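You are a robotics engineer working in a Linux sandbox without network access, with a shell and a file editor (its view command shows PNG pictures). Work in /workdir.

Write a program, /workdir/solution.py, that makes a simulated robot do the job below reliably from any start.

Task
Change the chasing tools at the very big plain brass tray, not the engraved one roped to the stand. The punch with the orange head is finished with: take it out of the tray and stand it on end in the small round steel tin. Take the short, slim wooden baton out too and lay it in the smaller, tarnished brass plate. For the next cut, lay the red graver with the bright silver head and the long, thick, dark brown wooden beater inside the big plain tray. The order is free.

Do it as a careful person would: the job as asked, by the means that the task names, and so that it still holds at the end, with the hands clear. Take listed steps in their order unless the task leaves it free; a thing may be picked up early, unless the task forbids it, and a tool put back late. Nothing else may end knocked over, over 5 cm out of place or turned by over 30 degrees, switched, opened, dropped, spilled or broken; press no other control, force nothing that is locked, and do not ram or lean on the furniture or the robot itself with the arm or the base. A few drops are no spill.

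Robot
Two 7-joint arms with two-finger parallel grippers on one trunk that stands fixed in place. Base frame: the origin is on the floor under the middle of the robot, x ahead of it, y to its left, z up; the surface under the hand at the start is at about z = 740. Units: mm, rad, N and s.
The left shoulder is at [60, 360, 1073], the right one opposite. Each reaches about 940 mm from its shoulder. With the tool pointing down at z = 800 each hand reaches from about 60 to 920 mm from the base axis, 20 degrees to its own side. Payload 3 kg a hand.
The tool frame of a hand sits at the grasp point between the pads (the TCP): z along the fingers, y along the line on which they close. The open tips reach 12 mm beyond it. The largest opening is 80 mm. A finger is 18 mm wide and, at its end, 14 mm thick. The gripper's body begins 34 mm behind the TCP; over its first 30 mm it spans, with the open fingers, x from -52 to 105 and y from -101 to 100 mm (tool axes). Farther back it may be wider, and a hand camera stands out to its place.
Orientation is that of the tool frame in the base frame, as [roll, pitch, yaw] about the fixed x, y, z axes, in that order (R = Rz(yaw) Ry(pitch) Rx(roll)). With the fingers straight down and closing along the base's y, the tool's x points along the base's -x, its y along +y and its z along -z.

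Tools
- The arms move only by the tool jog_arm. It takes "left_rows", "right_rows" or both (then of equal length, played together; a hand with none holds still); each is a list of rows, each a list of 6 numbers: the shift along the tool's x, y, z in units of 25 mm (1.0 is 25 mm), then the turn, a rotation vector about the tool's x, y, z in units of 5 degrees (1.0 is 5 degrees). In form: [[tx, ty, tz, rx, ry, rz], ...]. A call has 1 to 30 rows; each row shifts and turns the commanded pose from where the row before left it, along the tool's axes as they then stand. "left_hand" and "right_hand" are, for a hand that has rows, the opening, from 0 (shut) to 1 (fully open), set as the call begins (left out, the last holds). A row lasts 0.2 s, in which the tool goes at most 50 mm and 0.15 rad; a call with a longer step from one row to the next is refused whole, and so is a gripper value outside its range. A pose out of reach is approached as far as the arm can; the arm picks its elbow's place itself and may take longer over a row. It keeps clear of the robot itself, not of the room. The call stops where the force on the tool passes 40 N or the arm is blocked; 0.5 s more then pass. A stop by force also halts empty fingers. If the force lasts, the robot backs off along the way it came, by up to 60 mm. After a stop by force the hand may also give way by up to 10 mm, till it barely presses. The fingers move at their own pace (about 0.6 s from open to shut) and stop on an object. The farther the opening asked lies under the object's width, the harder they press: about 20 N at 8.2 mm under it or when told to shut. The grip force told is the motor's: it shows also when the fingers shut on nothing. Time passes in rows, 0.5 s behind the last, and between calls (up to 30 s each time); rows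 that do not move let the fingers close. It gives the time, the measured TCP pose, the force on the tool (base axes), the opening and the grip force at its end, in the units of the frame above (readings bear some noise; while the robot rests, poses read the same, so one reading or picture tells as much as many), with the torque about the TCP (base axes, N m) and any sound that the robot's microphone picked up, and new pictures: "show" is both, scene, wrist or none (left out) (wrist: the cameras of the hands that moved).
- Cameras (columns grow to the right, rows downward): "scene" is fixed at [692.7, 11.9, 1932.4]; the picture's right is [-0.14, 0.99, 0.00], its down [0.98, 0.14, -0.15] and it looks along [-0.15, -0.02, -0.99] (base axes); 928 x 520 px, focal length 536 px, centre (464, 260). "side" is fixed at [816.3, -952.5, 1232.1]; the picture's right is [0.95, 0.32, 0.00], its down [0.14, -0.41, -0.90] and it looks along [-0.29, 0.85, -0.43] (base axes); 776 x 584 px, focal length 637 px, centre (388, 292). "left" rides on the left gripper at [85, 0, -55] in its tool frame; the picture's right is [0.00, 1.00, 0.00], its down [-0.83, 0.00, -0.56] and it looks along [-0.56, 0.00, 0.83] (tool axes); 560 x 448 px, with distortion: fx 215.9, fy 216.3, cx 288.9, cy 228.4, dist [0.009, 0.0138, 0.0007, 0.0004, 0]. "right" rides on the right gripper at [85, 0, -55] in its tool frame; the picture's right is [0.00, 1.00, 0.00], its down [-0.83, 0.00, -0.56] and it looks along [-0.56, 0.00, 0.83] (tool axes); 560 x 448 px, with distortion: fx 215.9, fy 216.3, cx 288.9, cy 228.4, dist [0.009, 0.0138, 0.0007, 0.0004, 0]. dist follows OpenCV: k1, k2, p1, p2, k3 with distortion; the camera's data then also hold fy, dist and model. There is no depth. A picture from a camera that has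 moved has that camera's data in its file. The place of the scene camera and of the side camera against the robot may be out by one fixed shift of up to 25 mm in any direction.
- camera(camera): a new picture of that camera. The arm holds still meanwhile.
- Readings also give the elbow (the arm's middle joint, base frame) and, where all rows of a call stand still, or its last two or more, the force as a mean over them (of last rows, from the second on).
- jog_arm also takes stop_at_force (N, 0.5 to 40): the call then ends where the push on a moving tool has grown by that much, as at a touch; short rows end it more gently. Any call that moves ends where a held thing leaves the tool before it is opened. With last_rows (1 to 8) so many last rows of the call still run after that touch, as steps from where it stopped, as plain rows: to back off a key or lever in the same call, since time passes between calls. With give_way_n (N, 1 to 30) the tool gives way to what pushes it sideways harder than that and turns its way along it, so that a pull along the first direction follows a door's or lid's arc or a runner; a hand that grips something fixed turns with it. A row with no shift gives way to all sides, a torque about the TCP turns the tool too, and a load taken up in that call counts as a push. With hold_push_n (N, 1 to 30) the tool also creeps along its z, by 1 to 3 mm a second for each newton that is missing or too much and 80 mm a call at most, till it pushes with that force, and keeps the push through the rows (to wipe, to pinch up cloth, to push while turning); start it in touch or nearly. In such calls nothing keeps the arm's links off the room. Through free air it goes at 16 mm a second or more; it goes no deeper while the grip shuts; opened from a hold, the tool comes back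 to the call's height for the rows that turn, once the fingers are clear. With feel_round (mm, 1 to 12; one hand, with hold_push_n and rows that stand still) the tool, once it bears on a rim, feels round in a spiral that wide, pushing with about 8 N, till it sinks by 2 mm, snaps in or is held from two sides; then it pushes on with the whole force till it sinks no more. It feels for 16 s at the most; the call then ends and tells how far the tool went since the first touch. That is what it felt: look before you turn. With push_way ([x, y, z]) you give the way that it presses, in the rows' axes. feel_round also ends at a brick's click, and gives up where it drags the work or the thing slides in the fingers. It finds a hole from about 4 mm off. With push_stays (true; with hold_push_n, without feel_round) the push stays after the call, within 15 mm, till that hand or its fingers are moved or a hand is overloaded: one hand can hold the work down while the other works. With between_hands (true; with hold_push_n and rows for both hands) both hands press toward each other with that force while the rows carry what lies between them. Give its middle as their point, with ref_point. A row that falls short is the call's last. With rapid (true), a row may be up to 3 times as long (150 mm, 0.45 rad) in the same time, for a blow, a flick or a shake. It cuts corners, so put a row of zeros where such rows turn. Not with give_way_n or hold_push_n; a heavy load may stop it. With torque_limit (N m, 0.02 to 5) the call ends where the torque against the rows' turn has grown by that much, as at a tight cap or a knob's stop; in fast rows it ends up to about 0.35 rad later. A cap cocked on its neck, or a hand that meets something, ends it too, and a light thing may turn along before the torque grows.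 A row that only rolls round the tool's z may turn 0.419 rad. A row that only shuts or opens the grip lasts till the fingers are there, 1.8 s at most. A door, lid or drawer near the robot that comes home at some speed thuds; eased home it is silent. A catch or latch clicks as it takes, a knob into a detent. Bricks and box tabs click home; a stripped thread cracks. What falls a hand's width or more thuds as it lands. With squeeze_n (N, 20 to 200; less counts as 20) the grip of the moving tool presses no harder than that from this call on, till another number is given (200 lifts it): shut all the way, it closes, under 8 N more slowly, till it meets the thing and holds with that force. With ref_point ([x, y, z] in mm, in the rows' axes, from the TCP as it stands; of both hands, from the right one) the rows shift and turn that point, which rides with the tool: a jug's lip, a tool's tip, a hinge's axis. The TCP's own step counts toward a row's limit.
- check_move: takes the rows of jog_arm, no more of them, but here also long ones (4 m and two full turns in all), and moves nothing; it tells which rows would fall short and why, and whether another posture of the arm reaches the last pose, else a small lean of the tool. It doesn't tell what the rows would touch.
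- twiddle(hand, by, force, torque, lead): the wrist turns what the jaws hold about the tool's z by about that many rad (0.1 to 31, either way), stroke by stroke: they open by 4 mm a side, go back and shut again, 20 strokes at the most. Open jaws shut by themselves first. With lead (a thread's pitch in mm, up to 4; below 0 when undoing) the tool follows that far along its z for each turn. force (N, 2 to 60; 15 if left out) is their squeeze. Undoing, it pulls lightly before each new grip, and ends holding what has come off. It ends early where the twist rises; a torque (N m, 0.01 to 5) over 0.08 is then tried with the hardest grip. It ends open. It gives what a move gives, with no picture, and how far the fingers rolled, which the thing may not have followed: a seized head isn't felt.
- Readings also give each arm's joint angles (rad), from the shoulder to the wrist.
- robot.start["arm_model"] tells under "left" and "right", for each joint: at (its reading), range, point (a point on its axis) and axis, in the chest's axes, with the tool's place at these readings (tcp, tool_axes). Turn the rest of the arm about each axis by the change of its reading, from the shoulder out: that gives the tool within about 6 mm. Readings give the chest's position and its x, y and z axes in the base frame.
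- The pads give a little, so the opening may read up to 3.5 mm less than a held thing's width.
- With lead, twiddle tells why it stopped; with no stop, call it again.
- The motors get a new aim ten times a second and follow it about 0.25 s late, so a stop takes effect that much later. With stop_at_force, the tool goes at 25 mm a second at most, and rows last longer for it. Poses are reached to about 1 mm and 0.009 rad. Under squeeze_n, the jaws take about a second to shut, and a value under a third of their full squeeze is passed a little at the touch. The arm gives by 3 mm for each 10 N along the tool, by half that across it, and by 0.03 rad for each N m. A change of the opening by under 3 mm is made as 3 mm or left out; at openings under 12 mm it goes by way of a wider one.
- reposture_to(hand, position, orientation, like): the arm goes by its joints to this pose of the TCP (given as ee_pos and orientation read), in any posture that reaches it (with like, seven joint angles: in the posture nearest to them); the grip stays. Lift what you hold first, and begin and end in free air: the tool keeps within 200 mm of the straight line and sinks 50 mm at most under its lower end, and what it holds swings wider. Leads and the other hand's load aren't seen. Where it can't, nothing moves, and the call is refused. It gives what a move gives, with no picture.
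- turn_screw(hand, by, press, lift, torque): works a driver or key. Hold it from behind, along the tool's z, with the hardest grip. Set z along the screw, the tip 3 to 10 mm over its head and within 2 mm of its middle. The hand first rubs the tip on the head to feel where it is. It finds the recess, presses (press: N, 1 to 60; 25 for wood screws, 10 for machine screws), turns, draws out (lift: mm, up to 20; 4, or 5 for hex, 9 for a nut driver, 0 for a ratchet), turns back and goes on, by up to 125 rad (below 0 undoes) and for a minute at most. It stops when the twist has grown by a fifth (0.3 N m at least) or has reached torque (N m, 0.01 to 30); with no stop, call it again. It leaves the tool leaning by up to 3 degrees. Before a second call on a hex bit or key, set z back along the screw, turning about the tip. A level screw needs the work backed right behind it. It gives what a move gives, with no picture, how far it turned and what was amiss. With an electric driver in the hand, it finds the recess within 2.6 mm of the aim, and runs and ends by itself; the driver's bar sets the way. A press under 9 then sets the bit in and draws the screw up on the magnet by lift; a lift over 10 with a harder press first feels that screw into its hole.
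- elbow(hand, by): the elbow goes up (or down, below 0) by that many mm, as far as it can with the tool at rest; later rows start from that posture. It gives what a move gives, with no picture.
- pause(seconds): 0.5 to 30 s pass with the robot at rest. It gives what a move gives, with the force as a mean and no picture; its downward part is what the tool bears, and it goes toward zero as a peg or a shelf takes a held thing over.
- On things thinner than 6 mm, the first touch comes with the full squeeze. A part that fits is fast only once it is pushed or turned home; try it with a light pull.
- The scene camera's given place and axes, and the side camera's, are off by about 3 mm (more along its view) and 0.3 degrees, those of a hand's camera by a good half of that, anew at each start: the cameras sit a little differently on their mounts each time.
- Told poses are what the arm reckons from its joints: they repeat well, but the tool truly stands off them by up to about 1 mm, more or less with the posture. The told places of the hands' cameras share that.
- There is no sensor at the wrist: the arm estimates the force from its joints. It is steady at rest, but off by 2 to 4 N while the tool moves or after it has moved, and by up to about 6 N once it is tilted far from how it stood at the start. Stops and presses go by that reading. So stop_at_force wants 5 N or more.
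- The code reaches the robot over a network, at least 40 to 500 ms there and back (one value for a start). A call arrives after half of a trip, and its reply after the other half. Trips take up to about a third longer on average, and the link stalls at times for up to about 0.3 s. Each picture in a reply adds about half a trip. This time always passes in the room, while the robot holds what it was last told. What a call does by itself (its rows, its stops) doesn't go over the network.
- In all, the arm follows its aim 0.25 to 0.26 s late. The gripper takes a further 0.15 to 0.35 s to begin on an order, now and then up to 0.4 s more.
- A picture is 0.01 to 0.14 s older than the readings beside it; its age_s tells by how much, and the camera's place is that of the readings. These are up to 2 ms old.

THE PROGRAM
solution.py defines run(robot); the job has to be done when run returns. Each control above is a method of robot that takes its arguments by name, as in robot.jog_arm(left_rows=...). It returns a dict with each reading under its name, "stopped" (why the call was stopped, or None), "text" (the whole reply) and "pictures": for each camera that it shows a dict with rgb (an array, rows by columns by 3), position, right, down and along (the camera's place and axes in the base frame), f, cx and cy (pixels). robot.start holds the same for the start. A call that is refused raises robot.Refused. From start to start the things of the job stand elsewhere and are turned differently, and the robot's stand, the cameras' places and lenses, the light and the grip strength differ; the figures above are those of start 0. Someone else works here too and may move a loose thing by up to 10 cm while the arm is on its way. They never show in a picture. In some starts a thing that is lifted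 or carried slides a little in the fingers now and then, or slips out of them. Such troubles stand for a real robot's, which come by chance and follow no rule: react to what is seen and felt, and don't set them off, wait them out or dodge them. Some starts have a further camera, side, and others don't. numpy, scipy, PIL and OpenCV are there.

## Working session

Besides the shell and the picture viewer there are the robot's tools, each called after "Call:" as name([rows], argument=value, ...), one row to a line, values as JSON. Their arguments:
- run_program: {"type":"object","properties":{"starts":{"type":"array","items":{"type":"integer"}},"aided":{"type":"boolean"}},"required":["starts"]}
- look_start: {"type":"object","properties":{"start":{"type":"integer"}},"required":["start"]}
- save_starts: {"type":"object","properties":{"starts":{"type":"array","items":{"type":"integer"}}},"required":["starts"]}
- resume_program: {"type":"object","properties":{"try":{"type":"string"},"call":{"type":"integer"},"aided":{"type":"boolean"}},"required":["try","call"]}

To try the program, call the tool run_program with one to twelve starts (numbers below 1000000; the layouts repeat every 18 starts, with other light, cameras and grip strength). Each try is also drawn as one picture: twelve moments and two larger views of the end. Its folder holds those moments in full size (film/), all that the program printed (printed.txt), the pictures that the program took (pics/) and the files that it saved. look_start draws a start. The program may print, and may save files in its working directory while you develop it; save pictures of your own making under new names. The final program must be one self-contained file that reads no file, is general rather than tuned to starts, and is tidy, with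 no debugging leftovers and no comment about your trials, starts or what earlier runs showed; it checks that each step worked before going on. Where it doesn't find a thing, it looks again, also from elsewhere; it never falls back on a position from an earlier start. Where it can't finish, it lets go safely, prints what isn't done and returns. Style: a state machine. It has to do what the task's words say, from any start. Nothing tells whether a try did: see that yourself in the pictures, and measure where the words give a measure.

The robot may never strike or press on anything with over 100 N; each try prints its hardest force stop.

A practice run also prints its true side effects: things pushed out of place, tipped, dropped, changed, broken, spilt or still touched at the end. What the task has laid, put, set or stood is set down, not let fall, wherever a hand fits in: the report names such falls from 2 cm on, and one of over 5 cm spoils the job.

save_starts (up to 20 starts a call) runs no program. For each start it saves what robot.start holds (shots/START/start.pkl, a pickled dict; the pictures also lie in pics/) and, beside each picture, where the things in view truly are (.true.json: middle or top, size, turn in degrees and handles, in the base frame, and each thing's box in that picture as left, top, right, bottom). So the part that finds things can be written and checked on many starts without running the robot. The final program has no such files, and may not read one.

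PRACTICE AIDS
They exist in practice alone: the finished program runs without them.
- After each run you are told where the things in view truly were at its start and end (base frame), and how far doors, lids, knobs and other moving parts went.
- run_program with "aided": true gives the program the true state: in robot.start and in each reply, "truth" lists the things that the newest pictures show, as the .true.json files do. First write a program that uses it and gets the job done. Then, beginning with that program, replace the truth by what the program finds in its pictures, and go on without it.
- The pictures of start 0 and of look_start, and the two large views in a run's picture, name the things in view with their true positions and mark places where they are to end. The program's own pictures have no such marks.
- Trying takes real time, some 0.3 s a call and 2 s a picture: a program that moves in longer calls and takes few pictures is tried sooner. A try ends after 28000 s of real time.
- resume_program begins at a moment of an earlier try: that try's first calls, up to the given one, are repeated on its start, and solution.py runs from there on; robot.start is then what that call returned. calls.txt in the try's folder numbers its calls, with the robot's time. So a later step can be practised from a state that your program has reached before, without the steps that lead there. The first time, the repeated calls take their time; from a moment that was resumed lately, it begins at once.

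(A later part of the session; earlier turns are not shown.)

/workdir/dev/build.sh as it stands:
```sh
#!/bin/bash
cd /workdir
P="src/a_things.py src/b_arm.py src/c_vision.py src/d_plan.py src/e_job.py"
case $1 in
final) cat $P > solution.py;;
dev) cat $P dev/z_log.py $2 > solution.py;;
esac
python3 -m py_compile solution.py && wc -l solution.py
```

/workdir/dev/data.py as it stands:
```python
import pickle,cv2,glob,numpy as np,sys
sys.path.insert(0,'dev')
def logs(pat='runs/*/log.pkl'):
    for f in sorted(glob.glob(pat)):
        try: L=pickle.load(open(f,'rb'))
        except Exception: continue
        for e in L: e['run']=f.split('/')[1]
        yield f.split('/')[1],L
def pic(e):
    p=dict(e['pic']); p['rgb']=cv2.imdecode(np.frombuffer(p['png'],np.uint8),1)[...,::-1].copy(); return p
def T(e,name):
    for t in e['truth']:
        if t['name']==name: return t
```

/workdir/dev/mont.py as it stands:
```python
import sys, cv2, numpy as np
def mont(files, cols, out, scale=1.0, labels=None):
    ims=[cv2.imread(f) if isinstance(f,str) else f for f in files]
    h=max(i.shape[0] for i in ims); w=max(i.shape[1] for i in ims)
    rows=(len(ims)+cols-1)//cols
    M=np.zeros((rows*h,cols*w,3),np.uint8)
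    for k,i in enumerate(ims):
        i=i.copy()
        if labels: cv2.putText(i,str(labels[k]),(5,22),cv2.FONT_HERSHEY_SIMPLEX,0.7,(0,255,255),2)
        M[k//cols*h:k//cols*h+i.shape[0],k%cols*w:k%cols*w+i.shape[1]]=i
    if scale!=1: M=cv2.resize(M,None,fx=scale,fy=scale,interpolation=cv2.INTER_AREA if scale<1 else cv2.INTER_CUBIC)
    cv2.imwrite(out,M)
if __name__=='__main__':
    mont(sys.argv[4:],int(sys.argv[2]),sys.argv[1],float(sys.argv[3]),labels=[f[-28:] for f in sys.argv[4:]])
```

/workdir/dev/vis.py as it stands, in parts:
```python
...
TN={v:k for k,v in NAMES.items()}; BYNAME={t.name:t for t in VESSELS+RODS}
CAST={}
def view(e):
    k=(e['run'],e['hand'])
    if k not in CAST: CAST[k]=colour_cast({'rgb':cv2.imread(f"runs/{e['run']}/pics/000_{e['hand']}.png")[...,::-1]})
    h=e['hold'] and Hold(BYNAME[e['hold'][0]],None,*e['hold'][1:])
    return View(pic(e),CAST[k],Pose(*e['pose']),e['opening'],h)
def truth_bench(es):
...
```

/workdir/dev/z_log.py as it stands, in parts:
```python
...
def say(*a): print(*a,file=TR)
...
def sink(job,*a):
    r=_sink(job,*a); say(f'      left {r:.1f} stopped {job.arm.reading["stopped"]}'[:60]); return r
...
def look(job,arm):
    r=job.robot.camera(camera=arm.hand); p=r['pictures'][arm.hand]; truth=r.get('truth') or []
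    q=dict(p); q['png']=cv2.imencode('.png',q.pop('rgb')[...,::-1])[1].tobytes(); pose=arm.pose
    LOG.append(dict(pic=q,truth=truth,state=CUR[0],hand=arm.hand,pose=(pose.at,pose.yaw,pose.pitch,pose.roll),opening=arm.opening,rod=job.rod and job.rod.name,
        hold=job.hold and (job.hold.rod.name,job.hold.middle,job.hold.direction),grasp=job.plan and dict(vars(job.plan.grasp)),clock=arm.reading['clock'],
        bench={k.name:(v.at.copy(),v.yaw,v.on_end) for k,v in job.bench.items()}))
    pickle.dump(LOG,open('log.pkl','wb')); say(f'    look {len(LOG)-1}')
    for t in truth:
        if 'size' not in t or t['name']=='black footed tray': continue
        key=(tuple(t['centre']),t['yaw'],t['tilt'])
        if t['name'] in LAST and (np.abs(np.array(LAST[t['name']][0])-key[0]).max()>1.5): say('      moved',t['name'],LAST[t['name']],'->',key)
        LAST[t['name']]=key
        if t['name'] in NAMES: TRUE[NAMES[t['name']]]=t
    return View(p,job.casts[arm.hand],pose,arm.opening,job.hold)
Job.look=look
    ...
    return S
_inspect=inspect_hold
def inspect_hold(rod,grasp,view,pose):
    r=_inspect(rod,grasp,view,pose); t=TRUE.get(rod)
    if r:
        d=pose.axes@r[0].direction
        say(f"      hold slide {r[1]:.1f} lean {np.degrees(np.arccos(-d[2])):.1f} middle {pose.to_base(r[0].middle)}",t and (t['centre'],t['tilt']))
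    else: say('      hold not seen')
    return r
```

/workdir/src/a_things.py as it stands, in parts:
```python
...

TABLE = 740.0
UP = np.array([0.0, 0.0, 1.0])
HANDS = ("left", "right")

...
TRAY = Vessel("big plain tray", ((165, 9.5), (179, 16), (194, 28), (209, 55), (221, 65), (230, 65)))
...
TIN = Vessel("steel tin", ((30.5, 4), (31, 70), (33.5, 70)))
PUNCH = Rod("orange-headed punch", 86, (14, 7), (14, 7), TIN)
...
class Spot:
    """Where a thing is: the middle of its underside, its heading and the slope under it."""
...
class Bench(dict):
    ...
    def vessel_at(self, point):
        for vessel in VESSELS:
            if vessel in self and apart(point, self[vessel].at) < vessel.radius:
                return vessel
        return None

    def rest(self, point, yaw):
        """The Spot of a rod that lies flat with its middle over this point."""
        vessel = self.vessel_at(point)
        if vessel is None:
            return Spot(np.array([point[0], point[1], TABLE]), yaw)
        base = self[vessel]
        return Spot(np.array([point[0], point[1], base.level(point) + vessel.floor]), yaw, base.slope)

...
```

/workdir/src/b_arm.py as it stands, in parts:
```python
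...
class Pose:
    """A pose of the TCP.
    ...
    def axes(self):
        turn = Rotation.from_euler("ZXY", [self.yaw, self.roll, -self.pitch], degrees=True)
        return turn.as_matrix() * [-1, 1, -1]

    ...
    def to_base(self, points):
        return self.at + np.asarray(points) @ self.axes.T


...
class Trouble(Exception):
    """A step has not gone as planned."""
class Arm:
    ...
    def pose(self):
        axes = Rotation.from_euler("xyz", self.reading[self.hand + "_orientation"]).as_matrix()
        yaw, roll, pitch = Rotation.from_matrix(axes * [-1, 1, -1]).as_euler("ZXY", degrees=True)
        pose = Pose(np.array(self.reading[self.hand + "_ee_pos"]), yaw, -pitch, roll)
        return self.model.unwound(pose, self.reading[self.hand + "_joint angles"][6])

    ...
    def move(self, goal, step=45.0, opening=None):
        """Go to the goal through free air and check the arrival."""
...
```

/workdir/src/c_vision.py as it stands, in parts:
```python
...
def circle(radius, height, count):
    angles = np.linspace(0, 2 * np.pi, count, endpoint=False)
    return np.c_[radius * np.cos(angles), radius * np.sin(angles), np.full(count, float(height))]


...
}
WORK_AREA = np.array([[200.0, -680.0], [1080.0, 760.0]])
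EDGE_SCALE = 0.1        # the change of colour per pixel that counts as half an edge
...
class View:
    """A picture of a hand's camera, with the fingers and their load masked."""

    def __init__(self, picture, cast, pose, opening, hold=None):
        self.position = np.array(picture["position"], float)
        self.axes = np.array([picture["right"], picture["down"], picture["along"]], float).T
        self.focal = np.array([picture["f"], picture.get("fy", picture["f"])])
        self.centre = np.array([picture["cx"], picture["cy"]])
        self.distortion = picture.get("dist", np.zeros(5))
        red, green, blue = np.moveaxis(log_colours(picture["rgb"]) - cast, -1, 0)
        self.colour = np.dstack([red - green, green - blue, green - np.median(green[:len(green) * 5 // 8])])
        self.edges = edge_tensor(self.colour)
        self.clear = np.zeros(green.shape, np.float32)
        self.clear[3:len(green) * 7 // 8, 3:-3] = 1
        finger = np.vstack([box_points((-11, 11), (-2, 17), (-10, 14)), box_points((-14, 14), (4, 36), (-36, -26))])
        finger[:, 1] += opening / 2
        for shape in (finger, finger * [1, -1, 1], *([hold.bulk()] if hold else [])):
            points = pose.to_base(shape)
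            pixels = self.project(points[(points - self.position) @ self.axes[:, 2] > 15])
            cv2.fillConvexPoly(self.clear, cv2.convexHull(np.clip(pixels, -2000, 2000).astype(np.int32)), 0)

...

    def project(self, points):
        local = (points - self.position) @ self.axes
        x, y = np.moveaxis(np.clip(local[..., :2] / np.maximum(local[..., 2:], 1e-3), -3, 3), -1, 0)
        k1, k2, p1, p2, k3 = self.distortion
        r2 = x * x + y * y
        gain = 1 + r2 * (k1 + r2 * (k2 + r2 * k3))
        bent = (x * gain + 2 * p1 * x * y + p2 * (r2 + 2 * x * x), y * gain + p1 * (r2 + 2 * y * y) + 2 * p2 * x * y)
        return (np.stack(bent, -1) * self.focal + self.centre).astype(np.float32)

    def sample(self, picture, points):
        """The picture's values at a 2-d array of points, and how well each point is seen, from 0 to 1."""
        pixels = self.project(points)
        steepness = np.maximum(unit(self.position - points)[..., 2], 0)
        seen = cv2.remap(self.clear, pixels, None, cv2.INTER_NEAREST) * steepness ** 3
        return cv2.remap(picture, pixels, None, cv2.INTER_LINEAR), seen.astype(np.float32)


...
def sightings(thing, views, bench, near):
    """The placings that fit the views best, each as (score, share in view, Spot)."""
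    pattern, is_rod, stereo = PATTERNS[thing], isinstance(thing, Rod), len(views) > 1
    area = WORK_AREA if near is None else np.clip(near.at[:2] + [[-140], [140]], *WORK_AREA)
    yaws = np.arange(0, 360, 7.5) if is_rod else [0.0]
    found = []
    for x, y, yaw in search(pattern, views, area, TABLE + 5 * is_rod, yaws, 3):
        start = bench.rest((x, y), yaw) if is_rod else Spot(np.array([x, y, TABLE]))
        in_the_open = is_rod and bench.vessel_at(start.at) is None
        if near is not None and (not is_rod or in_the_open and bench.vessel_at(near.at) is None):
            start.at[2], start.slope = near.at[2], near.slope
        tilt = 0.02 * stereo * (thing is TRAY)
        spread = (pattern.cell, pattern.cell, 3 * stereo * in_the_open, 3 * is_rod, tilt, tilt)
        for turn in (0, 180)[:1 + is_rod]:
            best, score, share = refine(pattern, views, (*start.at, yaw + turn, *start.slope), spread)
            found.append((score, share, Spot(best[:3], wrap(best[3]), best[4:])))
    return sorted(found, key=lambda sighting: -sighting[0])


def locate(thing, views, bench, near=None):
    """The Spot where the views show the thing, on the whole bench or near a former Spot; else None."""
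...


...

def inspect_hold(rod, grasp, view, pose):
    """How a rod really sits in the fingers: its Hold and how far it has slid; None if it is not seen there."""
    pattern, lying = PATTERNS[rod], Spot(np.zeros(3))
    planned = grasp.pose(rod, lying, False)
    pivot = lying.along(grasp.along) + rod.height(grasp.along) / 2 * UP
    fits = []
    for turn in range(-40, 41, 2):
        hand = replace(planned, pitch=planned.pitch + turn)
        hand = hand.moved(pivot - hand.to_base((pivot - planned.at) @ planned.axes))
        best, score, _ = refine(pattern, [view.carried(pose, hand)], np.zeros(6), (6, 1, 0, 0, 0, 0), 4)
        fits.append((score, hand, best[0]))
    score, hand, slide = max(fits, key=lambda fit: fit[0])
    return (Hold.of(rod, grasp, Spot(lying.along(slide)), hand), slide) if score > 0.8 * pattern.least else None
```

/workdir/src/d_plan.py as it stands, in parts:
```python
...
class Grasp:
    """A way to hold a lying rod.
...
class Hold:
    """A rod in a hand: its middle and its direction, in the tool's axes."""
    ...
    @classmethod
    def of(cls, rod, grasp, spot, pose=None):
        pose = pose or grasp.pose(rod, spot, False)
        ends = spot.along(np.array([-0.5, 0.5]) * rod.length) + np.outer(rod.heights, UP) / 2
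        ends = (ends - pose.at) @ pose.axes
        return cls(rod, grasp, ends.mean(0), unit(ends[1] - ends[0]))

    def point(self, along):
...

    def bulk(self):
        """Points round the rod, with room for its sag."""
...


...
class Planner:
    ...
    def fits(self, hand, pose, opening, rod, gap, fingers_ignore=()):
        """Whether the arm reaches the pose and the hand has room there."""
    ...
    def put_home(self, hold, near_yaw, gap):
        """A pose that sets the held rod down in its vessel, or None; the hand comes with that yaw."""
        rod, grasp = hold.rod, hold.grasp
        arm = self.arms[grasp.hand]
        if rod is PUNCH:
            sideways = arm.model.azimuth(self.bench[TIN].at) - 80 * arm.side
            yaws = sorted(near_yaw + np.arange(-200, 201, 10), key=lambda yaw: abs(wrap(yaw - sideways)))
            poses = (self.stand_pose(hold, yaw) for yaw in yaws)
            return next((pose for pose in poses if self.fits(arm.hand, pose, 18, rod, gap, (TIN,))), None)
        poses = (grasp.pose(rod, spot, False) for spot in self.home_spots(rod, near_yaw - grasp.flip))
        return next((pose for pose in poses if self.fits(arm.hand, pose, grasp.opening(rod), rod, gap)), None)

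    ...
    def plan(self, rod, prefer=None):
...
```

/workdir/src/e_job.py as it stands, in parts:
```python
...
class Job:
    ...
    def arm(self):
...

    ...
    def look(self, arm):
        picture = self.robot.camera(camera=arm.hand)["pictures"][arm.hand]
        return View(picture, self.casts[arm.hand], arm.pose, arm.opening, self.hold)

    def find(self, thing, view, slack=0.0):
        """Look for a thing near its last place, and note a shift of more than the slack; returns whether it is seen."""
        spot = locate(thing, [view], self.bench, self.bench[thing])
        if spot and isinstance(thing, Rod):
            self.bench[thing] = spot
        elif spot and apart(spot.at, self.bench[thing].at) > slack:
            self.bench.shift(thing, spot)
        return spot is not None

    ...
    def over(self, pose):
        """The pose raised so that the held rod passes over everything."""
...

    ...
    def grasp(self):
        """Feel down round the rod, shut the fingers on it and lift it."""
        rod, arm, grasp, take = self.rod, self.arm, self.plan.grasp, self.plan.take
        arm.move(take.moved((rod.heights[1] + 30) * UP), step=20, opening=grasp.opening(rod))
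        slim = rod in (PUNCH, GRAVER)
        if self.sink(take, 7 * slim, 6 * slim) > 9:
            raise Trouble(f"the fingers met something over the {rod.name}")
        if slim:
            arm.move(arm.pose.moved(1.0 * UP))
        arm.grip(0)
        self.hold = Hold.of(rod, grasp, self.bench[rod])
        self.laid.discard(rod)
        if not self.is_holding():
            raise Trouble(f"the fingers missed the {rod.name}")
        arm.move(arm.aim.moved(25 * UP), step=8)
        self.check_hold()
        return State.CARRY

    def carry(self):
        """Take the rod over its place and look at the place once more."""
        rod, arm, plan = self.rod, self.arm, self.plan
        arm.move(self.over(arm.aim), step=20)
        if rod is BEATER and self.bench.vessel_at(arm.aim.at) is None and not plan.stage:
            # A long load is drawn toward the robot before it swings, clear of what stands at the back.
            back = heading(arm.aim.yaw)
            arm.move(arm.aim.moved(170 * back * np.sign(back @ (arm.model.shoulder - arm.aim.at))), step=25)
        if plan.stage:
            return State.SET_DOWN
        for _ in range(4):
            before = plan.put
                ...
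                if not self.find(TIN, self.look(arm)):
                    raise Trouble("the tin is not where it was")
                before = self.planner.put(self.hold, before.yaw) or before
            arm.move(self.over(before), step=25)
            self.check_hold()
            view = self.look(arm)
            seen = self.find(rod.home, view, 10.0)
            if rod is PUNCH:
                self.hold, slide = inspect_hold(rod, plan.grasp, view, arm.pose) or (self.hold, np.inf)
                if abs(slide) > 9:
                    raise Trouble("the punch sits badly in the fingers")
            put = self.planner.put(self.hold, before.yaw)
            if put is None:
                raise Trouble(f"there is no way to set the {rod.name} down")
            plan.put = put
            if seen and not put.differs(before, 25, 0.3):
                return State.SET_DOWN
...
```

Call:
run_program(starts=[100,102], aided=true)

```text
start 100: the program ran to its end; ended at 800 s after 336 calls; force stops 0; side effects: none; picture: runs/014_start100/film.png
truly, at the start (base frame, mm): orange-headed punch middle [488.0, 390.0, 751.0], turned -90.0 degrees; punch tin middle [516.0, 99.0, 775.0], turned -81.0 degrees; short wooden baton middle [560.0, 280.0, 760.0], turned 0.0 degrees; tarnished brass plate middle [445.0, -321.0, 751.0], turned -45.0 degrees; red graver middle [430.0, 21.0, 745.0], turned 0.0 degrees; big blank tray middle [564.0, 390.0, 775.0], turned -90.0 degrees; dark wooden beater middle [826.0, 111.0, 766.0], turned 35.0 degrees; black-headed punch middle [852.0, -5.0, 744.0], turned 70.0 degrees; black footed tray middle [846.0, -294.0, 799.0], turned 0.0 degrees; black footed tray middle [847.0, -292.0, 782.0], turned -45.0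 degrees; black footed tray middle [848.0, -290.0, 765.0], turned -90.0 degrees
truly, at the end (base frame, mm): orange-headed punch middle [569.0, 315.0, 754.0], turned -83.0 degrees; punch tin middle [516.0, 99.0, 775.0], turned -81.0 degrees; short wooden baton middle [446.0, -324.0, 758.0], turned -1.0 degrees; tarnished brass plate middle [445.0, -321.0, 751.0], turned -45.0 degrees; red graver middle [609.0, 478.0, 756.0], turned 31.0 degrees; big blank tray middle [564.0, 390.0, 775.0], turned -90.0 degrees; dark wooden beater middle [568.0, 390.0, 771.0], turned 165.0 degrees
CARRY: the punch sits badly in the fingers
CARRY: the punch sits badly in the fingers
CARRY: the punch sits badly in the fingers
CARRY: the punch sits badly in the fingers
CARRY: the punch sits badly in the fingers
CARRY: the punch sits badly in the fingers
Not done: the orange-headed punch is not seen in the steel tin.

start 102: the program ran to its end; ended at 681 s after 289 calls; force stops 0; side effects: none; picture: runs/014_start102/film.png
truly, at the start (base frame, mm): orange-headed punch middle [488.0, 240.0, 751.0], turned -90.0 degrees; punch tin middle [514.0, -115.0, 775.0], turned -14.0 degrees; short wooden baton middle [560.0, 130.0, 760.0], turned 0.0 degrees; tarnished brass plate middle [476.0, -351.0, 751.0], turned -16.0 degrees; red graver middle [430.0, -129.0, 745.0], turned 0.0 degrees; big blank tray middle [564.0, 240.0, 775.0], turned -90.0 degrees; dark wooden beater middle [826.0, -39.0, 766.0], turned 35.0 degrees; black footed tray middle [846.0, -445.0, 799.0], turned 0.0 degrees; black footed tray middle [847.0, -442.0, 782.0], turned -45.0 degrees; black footed tray middle [848.0, -440.0, 765.0], turned -90.0 degrees; black-headed punch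 middle [852.0, -156.0, 744.0], turned 70.0 degrees
truly, at the end (base frame, mm): orange-headed punch middle [568.0, 238.0, 754.0], turned -102.0 degrees; punch tin middle [514.0, -115.0, 775.0], turned -14.0 degrees; short wooden baton middle [470.0, -352.0, 758.0], turned -2.0 degrees; tarnished brass plate middle [476.0, -351.0, 751.0], turned -16.0 degrees; red graver middle [538.0, 392.0, 754.0], turned -76.0 degrees; big blank tray middle [564.0, 240.0, 775.0], turned -90.0 degrees; dark wooden beater middle [826.0, -39.0, 766.0], turned 35.0 degrees
truly, parts that move: phone clamp jaw slides from 0 (shut) to 18 (open) mm: -0.1 at the start, -0.1 to -0.1 on the way, -0.1 at the end
CARRY: the punch sits badly in the fingers
CARRY: the punch sits badly in the fingers
CARRY: the punch sits badly in the fingers
CARRY: the punch sits badly in the fingers
CARRY: the punch sits badly in the fingers
Not done: the orange-headed punch is not seen in the steel tin.
Not done: the dark beater is not seen in the big plain tray.
```

```bash
cd /workdir && sed -n 1,110p runs/014_start100/trace.txt | cut -c1-150 | grep -v moved; grep -h "hold " runs/014*/trace.txt
```

```text
[   0.0] SURVEY 
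    look 0
    look 1
    look 2
    look 3
      tray   ok  sc 1.04 sh 0.97 oth 0.20 at [565.7 390.2 740. ] y0 err [1.7 0.2] slope [1.9 0.4]
      plate  ok  sc 1.10 sh 1.00 oth 0.36 at [ 449.  -324.3  740. ] y0 err [ 4.  -3.3]
      tin    ok  sc 0.94 sh 1.00 oth 0.48 at [518.7  97.3 740. ] y0 err [ 2.7 -1.7]
      baton  ok  sc 1.22 sh 1.00 oth 0.58 at [561.5 279.5 749. ] y0 err [ 1.5 -0.5  0.4]
      punch  ok  sc 1.17 sh 1.00 oth 0.76 at [487.  388.3 748. ] y1 err [-1.  -1.7  0.5]
      beater ok  sc 1.08 sh 1.00 oth 0.70 at [832.1 111.1 740.5] y34 err [ 5.1 -3.4 -0.9]
      graver ok  sc 1.39 sh 1.00 oth 0.65 at [431.8  18.6 737. ] y89 err [-2.4 -1.8 -1.2]
[  17.3] CHOOSE 
[  17.3] APPROACH short baton left at [ 229.7  651.1 1099.7] y55 p0 w80.0
    look 4
      tin    ok  sc 0.97 sh 1.00 oth 0.38 at [518.4  98.4 740. ] y0 err [ 2.4 -0.6]
      baton  ok  sc 1.28 sh 1.00 oth 0.77 at [563.7 277.6 749.1] y-1 err [ 3.7 -2.4 -0.9]
    look 5
      baton  ok  sc 1.12 sh 1.00 oth 0.77 at [562.4 279.7 749. ] y0 err [ 2.4 -0.3  0.3]
[  45.8] GRASP short baton left at [563.1 277.3 847.3] y-1 p0 w80.0 s0 flip0 p0 r-6 sk0 stage False
      left -0.3 stopped None
[  54.6] CARRY short baton left at [562.  279.3 792.1] y0 p0 w26.4
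    look 6
      plate  ok  sc 0.87 sh 0.72 oth 0.21 at [ 444.4 -322.6  740. ] y0 err [-0.6 -1.6]
[  64.1] SET_DOWN short baton left at [ 448.7 -324.5  883.4] y0 p0 w26.1
      left 1.0 stopped stopped in row 13 (left hand): the fo
[  76.8] CONFIRM short baton left at [ 449.  -324.7  816.4] y0 p0 w41.9
    look 7
      plate  ok  sc 0.90 sh 1.00 oth 0.18 at [ 448.1 -321.1  740. ] y0 err [ 3.1 -0.1]
      baton  ok  sc 1.43 sh 1.00 oth 0.29 at [ 450.1 -324.9  747. ] y-1 err [ 4.1 -0.8  0.4]
[  78.3] CHOOSE 
[  78.3] APPROACH orange-headed punch left at [ 448.2 -324.6  939.9] y0 p0 w79.8
    look 8
      tin    ok  sc 0.98 sh 1.00 oth 0.44 at [518.5  98.9 740. ] y0 err [ 2.5 -0.1]
      punch  ok  sc 1.46 sh 1.00 oth 0.73 at [487.7 387.  748. ] y0 err [-0.3 -3.   0.2]
    look 9
      punch  ok  sc 1.37 sh 1.00 oth 0.74 at [488.  388.8 748.1] y0 err [-0.  -1.2  0.2]
[  89.0] GRASP orange-headed punch left at [475.7 385.5 840.6] y0 p-0 w79.8 s-12 flip0 p0 r0 sk0 stage True
      left -1.8 stopped stopped in row 13 (left hand): the f
[ 102.8] CARRY orange-headed punch left at [476.  387.9 784.2] y0 p-0 w10.6
[ 104.7] SET_DOWN orange-headed punch left at [475.7 388.7 880.1] y0 p-0 w10.6
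      left 0.6 stopped stopped in row 15 (left hand): the fo
[ 118.1] CONFIRM orange-headed punch left at [553.8 314.7 812.4] y11 p-0 w27.5
    look 10
      punch  ok  sc 1.42 sh 1.00 oth 0.95 at [568.8 316.9 749.2] y12 err [ 2.6 -1.6 -0.1]
[ 120.1] CHOOSE 
[ 120.1] APPROACH orange-headed punch right at [ 229.7 -649.8 1099.9] y-55 p-0 w80.0
    look 11
      punch  ok  sc 1.48 sh 1.00 oth 0.88 at [567.5 317.5 749.2] y12 err [ 1.4 -0.8  0.1]
    look 12
      punch  ok  sc 1.43 sh 1.00 oth 0.82 at [563.7 318.1 749.2] y12 err [-2.2  0.6  0.3]
[ 133.8] GRASP orange-headed punch right at [531.2 310.1 843.7] y192 p-25 w80.0 s-37 flip180 p-25 r0 sk0 stage False
      left -1.3 stopped stopped in row 13 (right hand): the 
[ 147.0] CARRY orange-headed punch right at [527.7 310.  788.6] y192 p-25 w12.6
    look 13
      tin    ok  sc 0.98 sh 1.00 oth 0.52 at [518.1 100.  740. ] y0 err [2.1 1. ]
    look 14
      tin    ok  sc 0.87 sh 0.44 oth 0.20 at [517.6 105.8 740. ] y0 err [1.6 6.8]
      hold not seen
   !! Trouble('the punch sits badly in the fingers')
[ 155.5] RECOVER orange-headed punch right at [513.2 107.3 952.4] y122 p54 w12.6
[ 158.8] CARRY orange-headed punch right at [513.2 107.4 952.4] y122 p54 w12.6
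[ 159.9] SET_DOWN orange-headed punch right at [513.2 107.4 952.4] y122 p54 w12.6
      left -0.3 stopped stopped in row 16 (right hand): the 
[ 175.9] CONFIRM orange-headed punch right at [528.3 309.4 813.6] y192 p-25 w29.8
    look 15
      tin    ok  sc 0.94 sh 0.77 oth 0.33 at [516.1 101.4 740. ] y0 err [0.1 2.4]
      punch  ok  sc 1.42 sh 1.00 oth 0.80 at [563.6 317.8 749.2] y12 err [-2.2  1.2  1.1]
[ 177.5] SURVEY 
    look 16
    look 17
    look 18
    look 19
      tray   ok  sc 1.05 sh 0.97 oth 0.18 at [565.9 389.8 740. ] y0 err [ 1.9 -0.2] slope [1.9 0.8]
      plate  ok  sc 1.03 sh 1.00 oth 0.35 at [ 447.5 -325.8  740. ] y0 err [ 2.5 -4.8]
      tin    ok  sc 0.95 sh 1.00 oth 0.51 at [518.6  97.2 740. ] y0 err [ 2.6 -1.8]
      baton  ok  sc 1.36 sh 1.00 oth 0.62 at [ 448.5 -325.7  747. ] y-1 err [ 2.5 -1.6  0.2]
      punch  ok  sc 1.14 sh 1.00 oth 0.77 at [565.7 313.7 748.9] y9 err [-0.9 -3.2 -1.8]
      beater ok  sc 1.08 sh 1.00 oth 0.63 at [830.6 111.3 740.4] y35 err [ 3.9 -2.3 -0.4]
      graver ok  sc 1.41 sh 1.00 oth 0.60 at [431.4  18.5 737.1] y89 err [-2.5 -1.4 -1. ]
[ 198.9] CHOOSE 
[ 198.9] APPROACH orange-headed punch right at [ 600.6  -81.1 1100.3] y-0 p-5 w79.8
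    look 20
      punch  ok  sc 1.49 sh 1.00 oth 0.81 at [566.1 316.9 748.8] y11 err [ 0.  -0.2  0.3]
    look 21
      punch  ok  sc 1.44 sh 1.00 oth 0.82 at [565.5 318.1 748.8] y11 err [-0.3  1.2  0.5]
[ 226.3] GRASP orange-headed punch right at [529.2 309.5 843.8] y191 p-25 w79.8 s-37 flip180 p-25 r0 sk0 stage False
      left -1.0 stopped stopped in row 12 (right hand): the 
[ 239.6] CARRY orange-headed punch right at [528.8 310.6 788.5] y191 p-25 w12.6
    look 22
      tin    ok  sc 0.98 sh 1.00 oth 0.52 at [517.6  99.2 740. ] y0 err [1.6 0.2]
    look 23
      tin    ok  sc 0.87 sh 0.44 oth 0.21 at [517.4 105.8 740. ] y0 err [1.4 6.8]
      hold not seen
   !! Trouble('the punch sits badly in the fingers')
[ 248.2] RECOVER orange-headed punch right at [513.1 106.9 953.1] y121 p54 w12.6
[ 251.4] CARRY orange-headed punch right at [513.1 106.5 952.7] y121 p54 w12.6
[ 252.5] SET_DOWN orange-headed punch right at [513.3 106.6 951.5] y121 p54 w12.6
      left 0.3 stopped stopped in row 18 (right hand): the f
[ 268.6] CONFIRM orange-headed punch right at [529.7 310.3 814.2] y191 p-25 w29.8
    look 24
      hold not seen
      hold not seen
      hold not seen
      hold not seen
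      hold not seen
      hold not seen
      hold not seen
      hold not seen
      hold not seen
      hold not seen
      hold not seen
```

```bash
cd /workdir && python3 - <<'EOF'
s=open('src/c_vision.py').read()
s=s.replace('''    """A picture of a hand's camera, with the fingers and their load masked."""

    def __init__(self, picture, cast, pose, opening, hold=None):
''','''    """A picture of a hand's camera, with the hand itself masked."""

    def __init__(self, picture, cast, pose, opening):
        self.pose = pose
''')
a=s.index('        for shape in (finger, finger * [1, -1, 1]'); b=s.index('    def project')
s=s[:a]+'''        self.clear *= self.mask(finger) * self.mask(finger * [1, -1, 1])

    def mask(self, shape):
        """0 where a convex shape, given in the tool's axes, is in the way; else 1."""
        points = self.pose.to_base(shape)
        pixels = np.clip(self.project(points[(points - self.position) @ self.axes[:, 2] > 15]), -2000, 2000)
        return cv2.fillConvexPoly(np.ones_like(self.clear), cv2.convexHull(pixels.astype(np.int32)), 0)

    def past(self, hold):
        """The view with the hand's load masked too."""
        view = copy.copy(self)
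        view.clear = self.clear * self.mask(hold.bulk())
        return view

    def carried(self, pose):
        """The view as if its hand stood at another pose."""
        view = copy.copy(self)
        view.pose, view.position = pose, pose.to_base((self.position - self.pose.at) @ self.pose.axes)
        view.axes = pose.axes @ self.pose.axes.T @ self.axes
        return view

'''+s[b:]
s=s.replace("def inspect_hold(rod, grasp, view, pose):","def inspect_hold(rod, grasp, view):").replace("view.carried(pose, hand)","view.carried(hand)")
s=s.replace('''        in_the_open = is_rod and bench.vessel_at(start.at) is None
        if near is not None and (not is_rod or in_the_open and bench.vessel_at(near.at) is None):
            start.at[2], start.slope = near.at[2], near.slope
        tilt = 0.02 * stereo * (thing is TRAY)
        spread = (pattern.cell, pattern.cell, 3 * stereo * in_the_open, 3 * is_rod, tilt, tilt)
''','''        if near is not None and not is_rod:
            start.slope = near.slope
        tilt = 0.02 * stereo * (thing is TRAY)
        spread = (pattern.cell, pattern.cell, 0, 3 * is_rod, tilt, tilt)
''')
open('src/c_vision.py','w').write(s)
s=open('src/a_things.py').read()
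s=s.replace("TABLE = 740.0\n","TABLE = 740.0\nGROUND = TABLE + 4.0        # what lies in the open is on the bare bench or on its thin mat\n")
s=s.replace("return Spot(np.array([point[0], point[1], TABLE]), yaw)","return Spot(np.array([point[0], point[1], GROUND]), yaw)")
open('src/a_things.py','w').write(s)
s=open('src/e_job.py').read()
s=s.replace("arm.pose, arm.opening, self.hold)","arm.pose, arm.opening)")
s=s.replace("        spot = locate(thing, [view], self.bench, self.bench[thing])","        spot = locate(thing, [view.past(self.hold) if self.hold else view], self.bench, self.bench[thing])")
s=s.replace("inspect_hold(rod, plan.grasp, view, arm.pose)","inspect_hold(rod, plan.grasp, view)")
s=s.replace("self.sink(take, 7 * slim, 6 * slim) > 9","self.sink(take, 6 * slim, 9 * slim) > 7")
open('src/e_job.py','w').write(s)
s=open('dev/z_log.py').read()
s=s.replace("pose,arm.opening,job.hold)","pose,arm.opening)").replace("def inspect_hold(rod,grasp,view,pose):\n    r=_inspect(rod,grasp,view,pose);","def inspect_hold(rod,grasp,view):\n    pose=view.pose; r=_inspect(rod,grasp,view);")
open('dev/z_log.py','w').write(s)
s=open('dev/vis.py').read()
s=s.replace("def view(e):","def view(e,masked=True):").replace("    return View(pic(e),CAST[k],Pose(*e['pose']),e['opening'],h)","    v=View(pic(e),CAST[k],Pose(*e['pose']),e['opening'])\n    return v.past(h) if h and masked else v")
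open('dev/vis.py','w').write(s)
EOF
cat > dev/hold.py <<'EOF'
from vis import *
from mont import mont
ims=[]
for run,L in logs(f'runs/{sys.argv[1]}/log.pkl'):
    n=0
    for i,e in enumerate(L):
        if e['state']=='CARRY' and e['rod']==PUNCH.name and n<4:
            n+=1
            t=T(e,TN[PUNCH]); v=view(e,False)
            g=Grasp(**e['grasp']) if e.get('grasp') else Grasp('right',-37,180,-35,0,0,0)
            t0=time.time(); r=inspect_hold(PUNCH,g,v); nominal=Hold(PUNCH,g,*e['hold'][1:])
            def desc(h): d=v.pose.axes@h.direction; return f"lean {np.degrees(np.arccos(-d[2])):.1f} d {(v.pose.to_base(h.middle)-t['centre']).round(1) if t else ''}"
            print(run,i,f'p{v.pose.pitch:.0f} true',t and t['tilt'],'| nominal',desc(nominal),'| seen',r and (desc(r[0]),round(float(r[1]),1)),round(time.time()-t0,1))
EOF
python3 dev/hold.py '01[24]*'
```

```text
012_start10 10 p-0 true 89 | nominal lean 89.7 d [ 0.5 -1.1  1. ] | seen ('lean 22.8 d [  9.9  -7.4 -15.4]', -19.9) 1.4
012_start14 10 p45 true 9 | nominal lean 9.9 d [ 0.5 -1.3 -0. ] | seen ('lean 0.3 d [-1.6  4.8  0.8]', -1.4) 1.4
012_start20 10 p45 true 6 | nominal lean 10.0 d [ 1.8 -2.4 -0.6] | seen ('lean 6.1 d [0.4 0.  1.1]', -2.1) 1.4
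012_start22 10 p45 true 9 | nominal lean 10.0 d [-0.6  0.4 -0.8] | seen ('lean 0.1 d [-3.8  6.   1.5]', -2.9) 1.4
012_start27 10 p45 true 9 | nominal lean 10.0 d [-0.  -0.1  0.4] | seen ('lean 2.2 d [-2.5  4.4  0.2]', -0.4) 1.4
012_start7 10 p45 true 9 | nominal lean 9.8 d [-0.  -0.6 -0.4] | seen ('lean 11.9 d [ 0.5 -1.4  1.3]', -1.5) 1.5
014_start100 13 p0 true 64 | nominal lean 63.5 d [0.5 1.8 1.2] | seen ('lean 44.4 d [-3.8  8.7 -7.8]', -1.4) 1.5
014_start100 14 p54 true 10 | nominal lean 9.8 d [1.1 0.5 2.2] | seen ('lean 7.3 d [-4.8  9.7  3.2]', -1.3) 1.4
014_start100 22 p-0 true 64 | nominal lean 63.8 d [0.8 0.4 0.6] | seen ('lean 42.7 d [-4.4  8.9 -8.5]', -2.6) 1.4
014_start100 23 p54 true 10 | nominal lean 9.9 d [0.9 1.  0.9] | seen ('lean 9.2 d [-5.4 11.2  3.7]', -2.9) 1.4
014_start102 10 p0 true 56 | nominal lean 58.8 d [-0.6  0.8  3.4] | seen ('lean 49.4 d [-2.3  5.4 -0.3]', -1.9) 1.5
014_start102 11 p49 true 7 | nominal lean 9.7 d [-0.1 -1.9  3.4] | seen ('lean 0.4 d [-2.1  3.8  4.6]', -1.7) 1.5
014_start102 19 p0 true 56 | nominal lean 59.1 d [-0.5  1.4  3.1] | seen ('lean 47.7 d [-2.6  7.1 -1.4]', -2.2) 1.4
014_start102 20 p49 true 7 | nominal lean 10.1 d [ 0.5 -1.2  3.6] | seen ('lean 3.3 d [-2.5  6.9  4.8]', -1.7) 1.4
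```

```bash
cd /workdir && cat > dev/hold2.py <<'EOF'
from vis import *
from mont import mont
ims=[]
for run,L in logs(f'runs/{sys.argv[1]}/log.pkl'):
    n=0
    for i,e in enumerate(L):
        if e['state']=='CARRY' and e['rod']==PUNCH.name and n<2 and run!='012_start10':
            n+=1
            t=T(e,TN[PUNCH]); v=view(e,False); h=Hold(PUNCH,None,*e['hold'][1:])
            im=pic(e)['rgb'][...,::-1].copy(); im[v.clear==0]//=2
            x0,y0=250,100; k=2.5
            im=cv2.resize(im[y0:y0+260,x0:x0+80],None,fx=k,fy=k,interpolation=cv2.INTER_CUBIC)
            for a in range(-30,44,10):
                u=(v.project(v.pose.to_base(h.point(a)))-[x0,y0]+0.5)*k
                cv2.circle(im,(int(u[0]),int(u[1])),2,(0,255,0),-1); cv2.putText(im,str(a),(int(u[0])+45,int(u[1])+4),0,0.4,(0,255,0))
            ims.append(im)
mont(ims,9,'v/m.png')
EOF
python3 dev/hold2.py '01[24]*'
```

```text
(no output)
```

View /workdir/v/m.png

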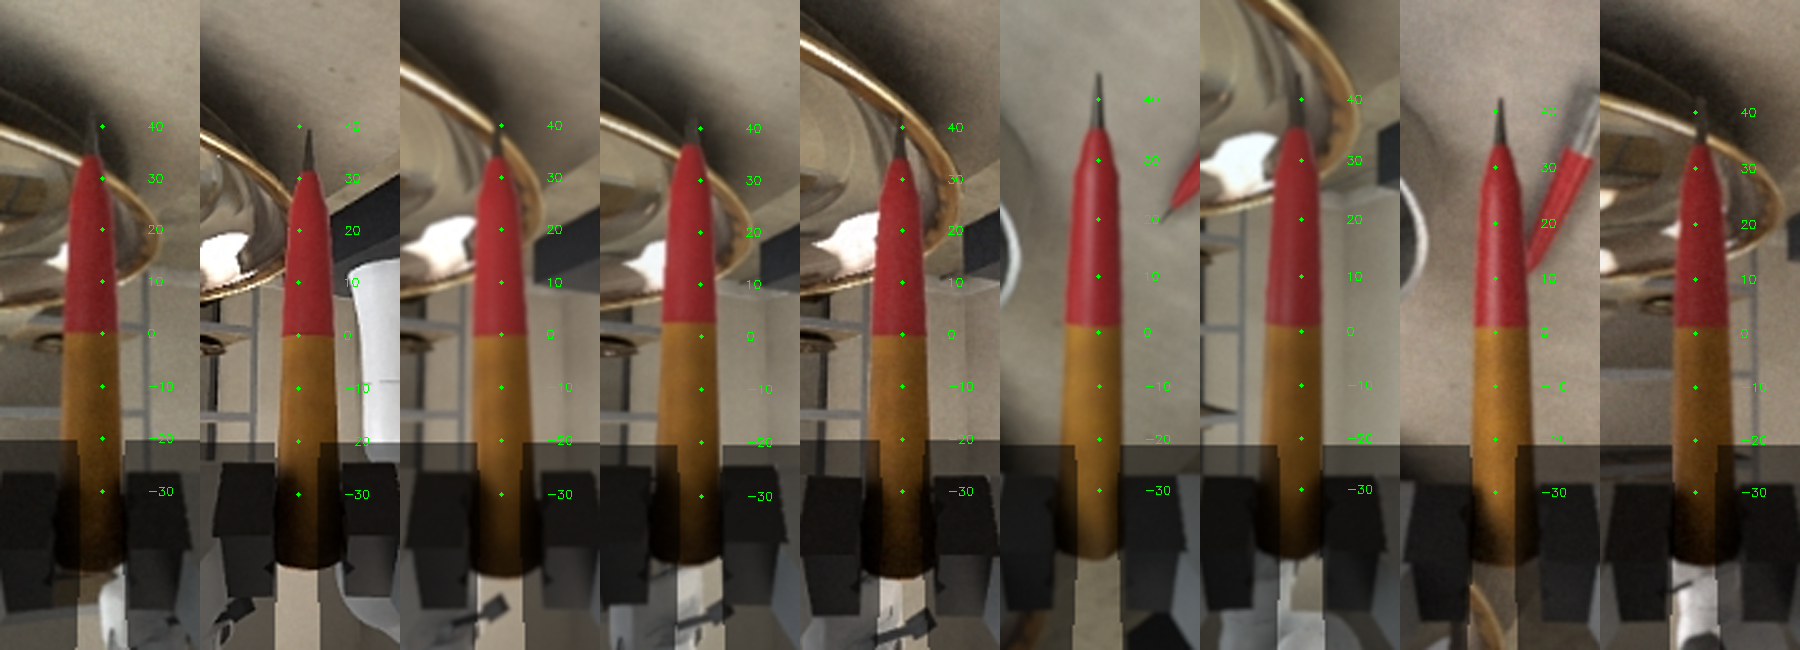

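```bash
cd /workdir && python3 - <<'EOF'
s=open('src/c_vision.py').read()
a=s.index('def inspect_hold')
s=s[:a]+'''def inspect_punch(hold, view):
    """How the punch really sits in the fingers, from the ends of its red band; None if that is not seen.

    It can only slide along itself and turn about the line on which the jaws close.
    """
    jaws = np.array([0.0, 1.0, 0.0])
    along = np.arange(-30, 80, 0.2)
    strip = hold.point(along) + np.multiply.outer(np.arange(-3, 3.1, 0.5), jaws)[:, None]
    colour, _ = view.sample(view.colour, view.pose.to_base(strip))
    runs, count = ndimage.label(np.max(colour[..., 0] - colour[..., 1], axis=0) > 0.35)
    if not count:
        return None
    band = along[runs == np.argmax(np.bincount(runs)[1:]) + 1]
    eye, pivot = (view.position - view.pose.at) @ view.pose.axes, hold.point(hold.grasp.along)
    normals = np.cross(hold.point(band[[0, -1]]) - eye, jaws)
    ways = Rotation.from_rotvec(np.outer(np.arange(-40, 40, 0.5), jaws), degrees=True).apply(hold.direction)
    reaches = normals @ (eye - pivot) / (ways @ normals.T)
    misfit = np.abs(reaches[:, 1] - reaches[:, 0] - np.ptp(PUNCH_BAND))
    best = np.argmin(misfit)
    middle = pivot + (reaches[best, 0] - PUNCH_BAND[0]) * ways[best]
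    return replace(hold, middle=middle, direction=ways[best]) if misfit[best] < 1 else None
'''
s=s.replace("WORK_AREA =","PUNCH_BAND = (0.5, 34.5)    # where the punch is red\nWORK_AREA =",1)
a=s.index('    def carried'); b=s.index('    def project')
s=s[:a]+s[b:]
open('src/c_vision.py','w').write(s)
s=open('dev/hold.py').read()
s=s.replace("r=inspect_hold(PUNCH,g,v); nominal=Hold(PUNCH,g,*e['hold'][1:])","nominal=Hold(PUNCH,g,*e['hold'][1:]); r=inspect_punch(nominal,v)").replace("(desc(r[0]),round(float(r[1]),1))","(desc(r),round(float((r.middle-nominal.point(g.along))@r.direction+g.along),1))")
open('dev/hold.py','w').write(s)
EOF
python3 dev/hold.py '01[24]*'
```

```text
012_start10 10 p-0 true 89 | nominal lean 89.7 d [ 0.5 -1.1  1. ] | seen ('lean 112.2 d [-20.8  13.3  26.7]', 30.7) 0.0
012_start14 10 p45 true 9 | nominal lean 9.9 d [ 0.5 -1.3 -0. ] | seen ('lean 10.4 d [ 0.6 -1.5  0.1]', -0.1) 0.0
012_start20 10 p45 true 6 | nominal lean 10.0 d [ 1.8 -2.4 -0.6] | seen ('lean 3.5 d [-0.3  1.2 -1. ]', -0.1) 0.0
012_start22 10 p45 true 9 | nominal lean 10.0 d [-0.6  0.4 -0.8] | seen ('lean 10.5 d [-0.5  0.2 -0.3]', -0.5) 0.0
012_start27 10 p45 true 9 | nominal lean 10.0 d [-0.  -0.1  0.4] | seen ('lean 11.0 d [ 0.5 -1.  -1.7]', 2.3) 0.0
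012_start7 10 p45 true 9 | nominal lean 9.8 d [-0.  -0.6 -0.4] | seen ('lean 11.3 d [ 0.4 -1.3  0.4]', -0.7) 0.0
014_start100 13 p0 true 64 | nominal lean 63.5 d [0.5 1.8 1.2] | seen ('lean 64.0 d [1.  1.1 1.2]', 0.7) 0.0
014_start100 14 p54 true 10 | nominal lean 9.8 d [1.1 0.5 2.2] | seen ('lean 11.3 d [ 1.7 -0.4  1.8]', 0.7) 0.0
014_start100 22 p-0 true 64 | nominal lean 63.8 d [0.8 0.4 0.6] | seen ('lean 64.3 d [0.5 0.9 1.2]', -0.8) 0.0
014_start100 23 p54 true 10 | nominal lean 9.9 d [0.9 1.  0.9] | seen ('lean 11.9 d [1.4 0.1 2.2]', -1.1) 0.0
014_start102 10 p0 true 56 | nominal lean 58.8 d [-0.6  0.8  3.4] | seen ('lean 56.8 d [-0.7  0.9  2. ]', 0.6) 0.0
014_start102 11 p49 true 7 | nominal lean 9.7 d [-0.1 -1.9  3.4] | seen ('lean 7.2 d [-0.6 -0.5  2.4]', 0.8) 0.0
014_start102 19 p0 true 56 | nominal lean 59.1 d [-0.5  1.4  3.1] | seen ('lean 57.6 d [-0.6  1.7  2.1]', 0.2) 0.0
014_start102 20 p49 true 7 | nominal lean 10.1 d [ 0.5 -1.2  3.6] | seen ('lean 8.1 d [ 0.1 -0.1  2.8]', 0.6) 0.0
```

```bash
cd /workdir && python3 - <<'EOF'
s=open('src/e_job.py').read()
s=s.replace('''                self.hold, slide = inspect_hold(rod, plan.grasp, view) or (self.hold, np.inf)
                if abs(slide) > 9:
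                    raise Trouble("the punch sits badly in the fingers")
''','''                self.hold = inspect_punch(taken, view) or taken
                if self.hold is taken:
                    raise Trouble("the punch sits badly in the fingers")
''')
s=s.replace("        rod, arm, plan = self.rod, self.arm, self.plan\n        arm.move(self.over(arm.aim), step=20)","        rod, arm, plan, taken = self.rod, self.arm, self.plan, self.hold\n        arm.move(self.over(arm.aim), step=20)")
open('src/e_job.py','w').write(s)
s=open('src/d_plan.py').read()
s=s.replace('''    def of(cls, rod, grasp, spot, pose=None):
        pose = pose or grasp.pose(rod, spot, False)
''','''    def of(cls, rod, grasp, spot):
        pose = grasp.pose(rod, spot, False)
''')
s=s.replace('''            return next((pose for pose in poses if self.fits(arm.hand, pose, 18, rod, gap, (TIN,))), None)
''','''            return next((pose for pose in poses if pose.at[2] > TABLE + TIN.height + 8
                         and self.fits(arm.hand, pose, 18, rod, gap, (TIN,))), None)
''')
open('src/d_plan.py','w').write(s)
s=open('dev/z_log.py').read()
a=s.index('_inspect=')
s=s[:a]+'''_inspect=inspect_punch
def inspect_punch(hold,view):
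    pose=view.pose; r=_inspect(hold,view); t=TRUE.get(PUNCH)
    if r:
        d=pose.axes@r.direction
        say(f"      hold slide {(r.middle-hold.point(-37))@r.direction-37:.1f} lean {np.degrees(np.arccos(-d[2])):.1f} middle {pose.to_base(r.middle)}",t and (t['centre'],t['tilt']))
    else: say('      hold not seen')
    return r
'''
open('dev/z_log.py','w').write(s)
EOF
dev/build.sh dev
```

```text
1271 solution.py
```

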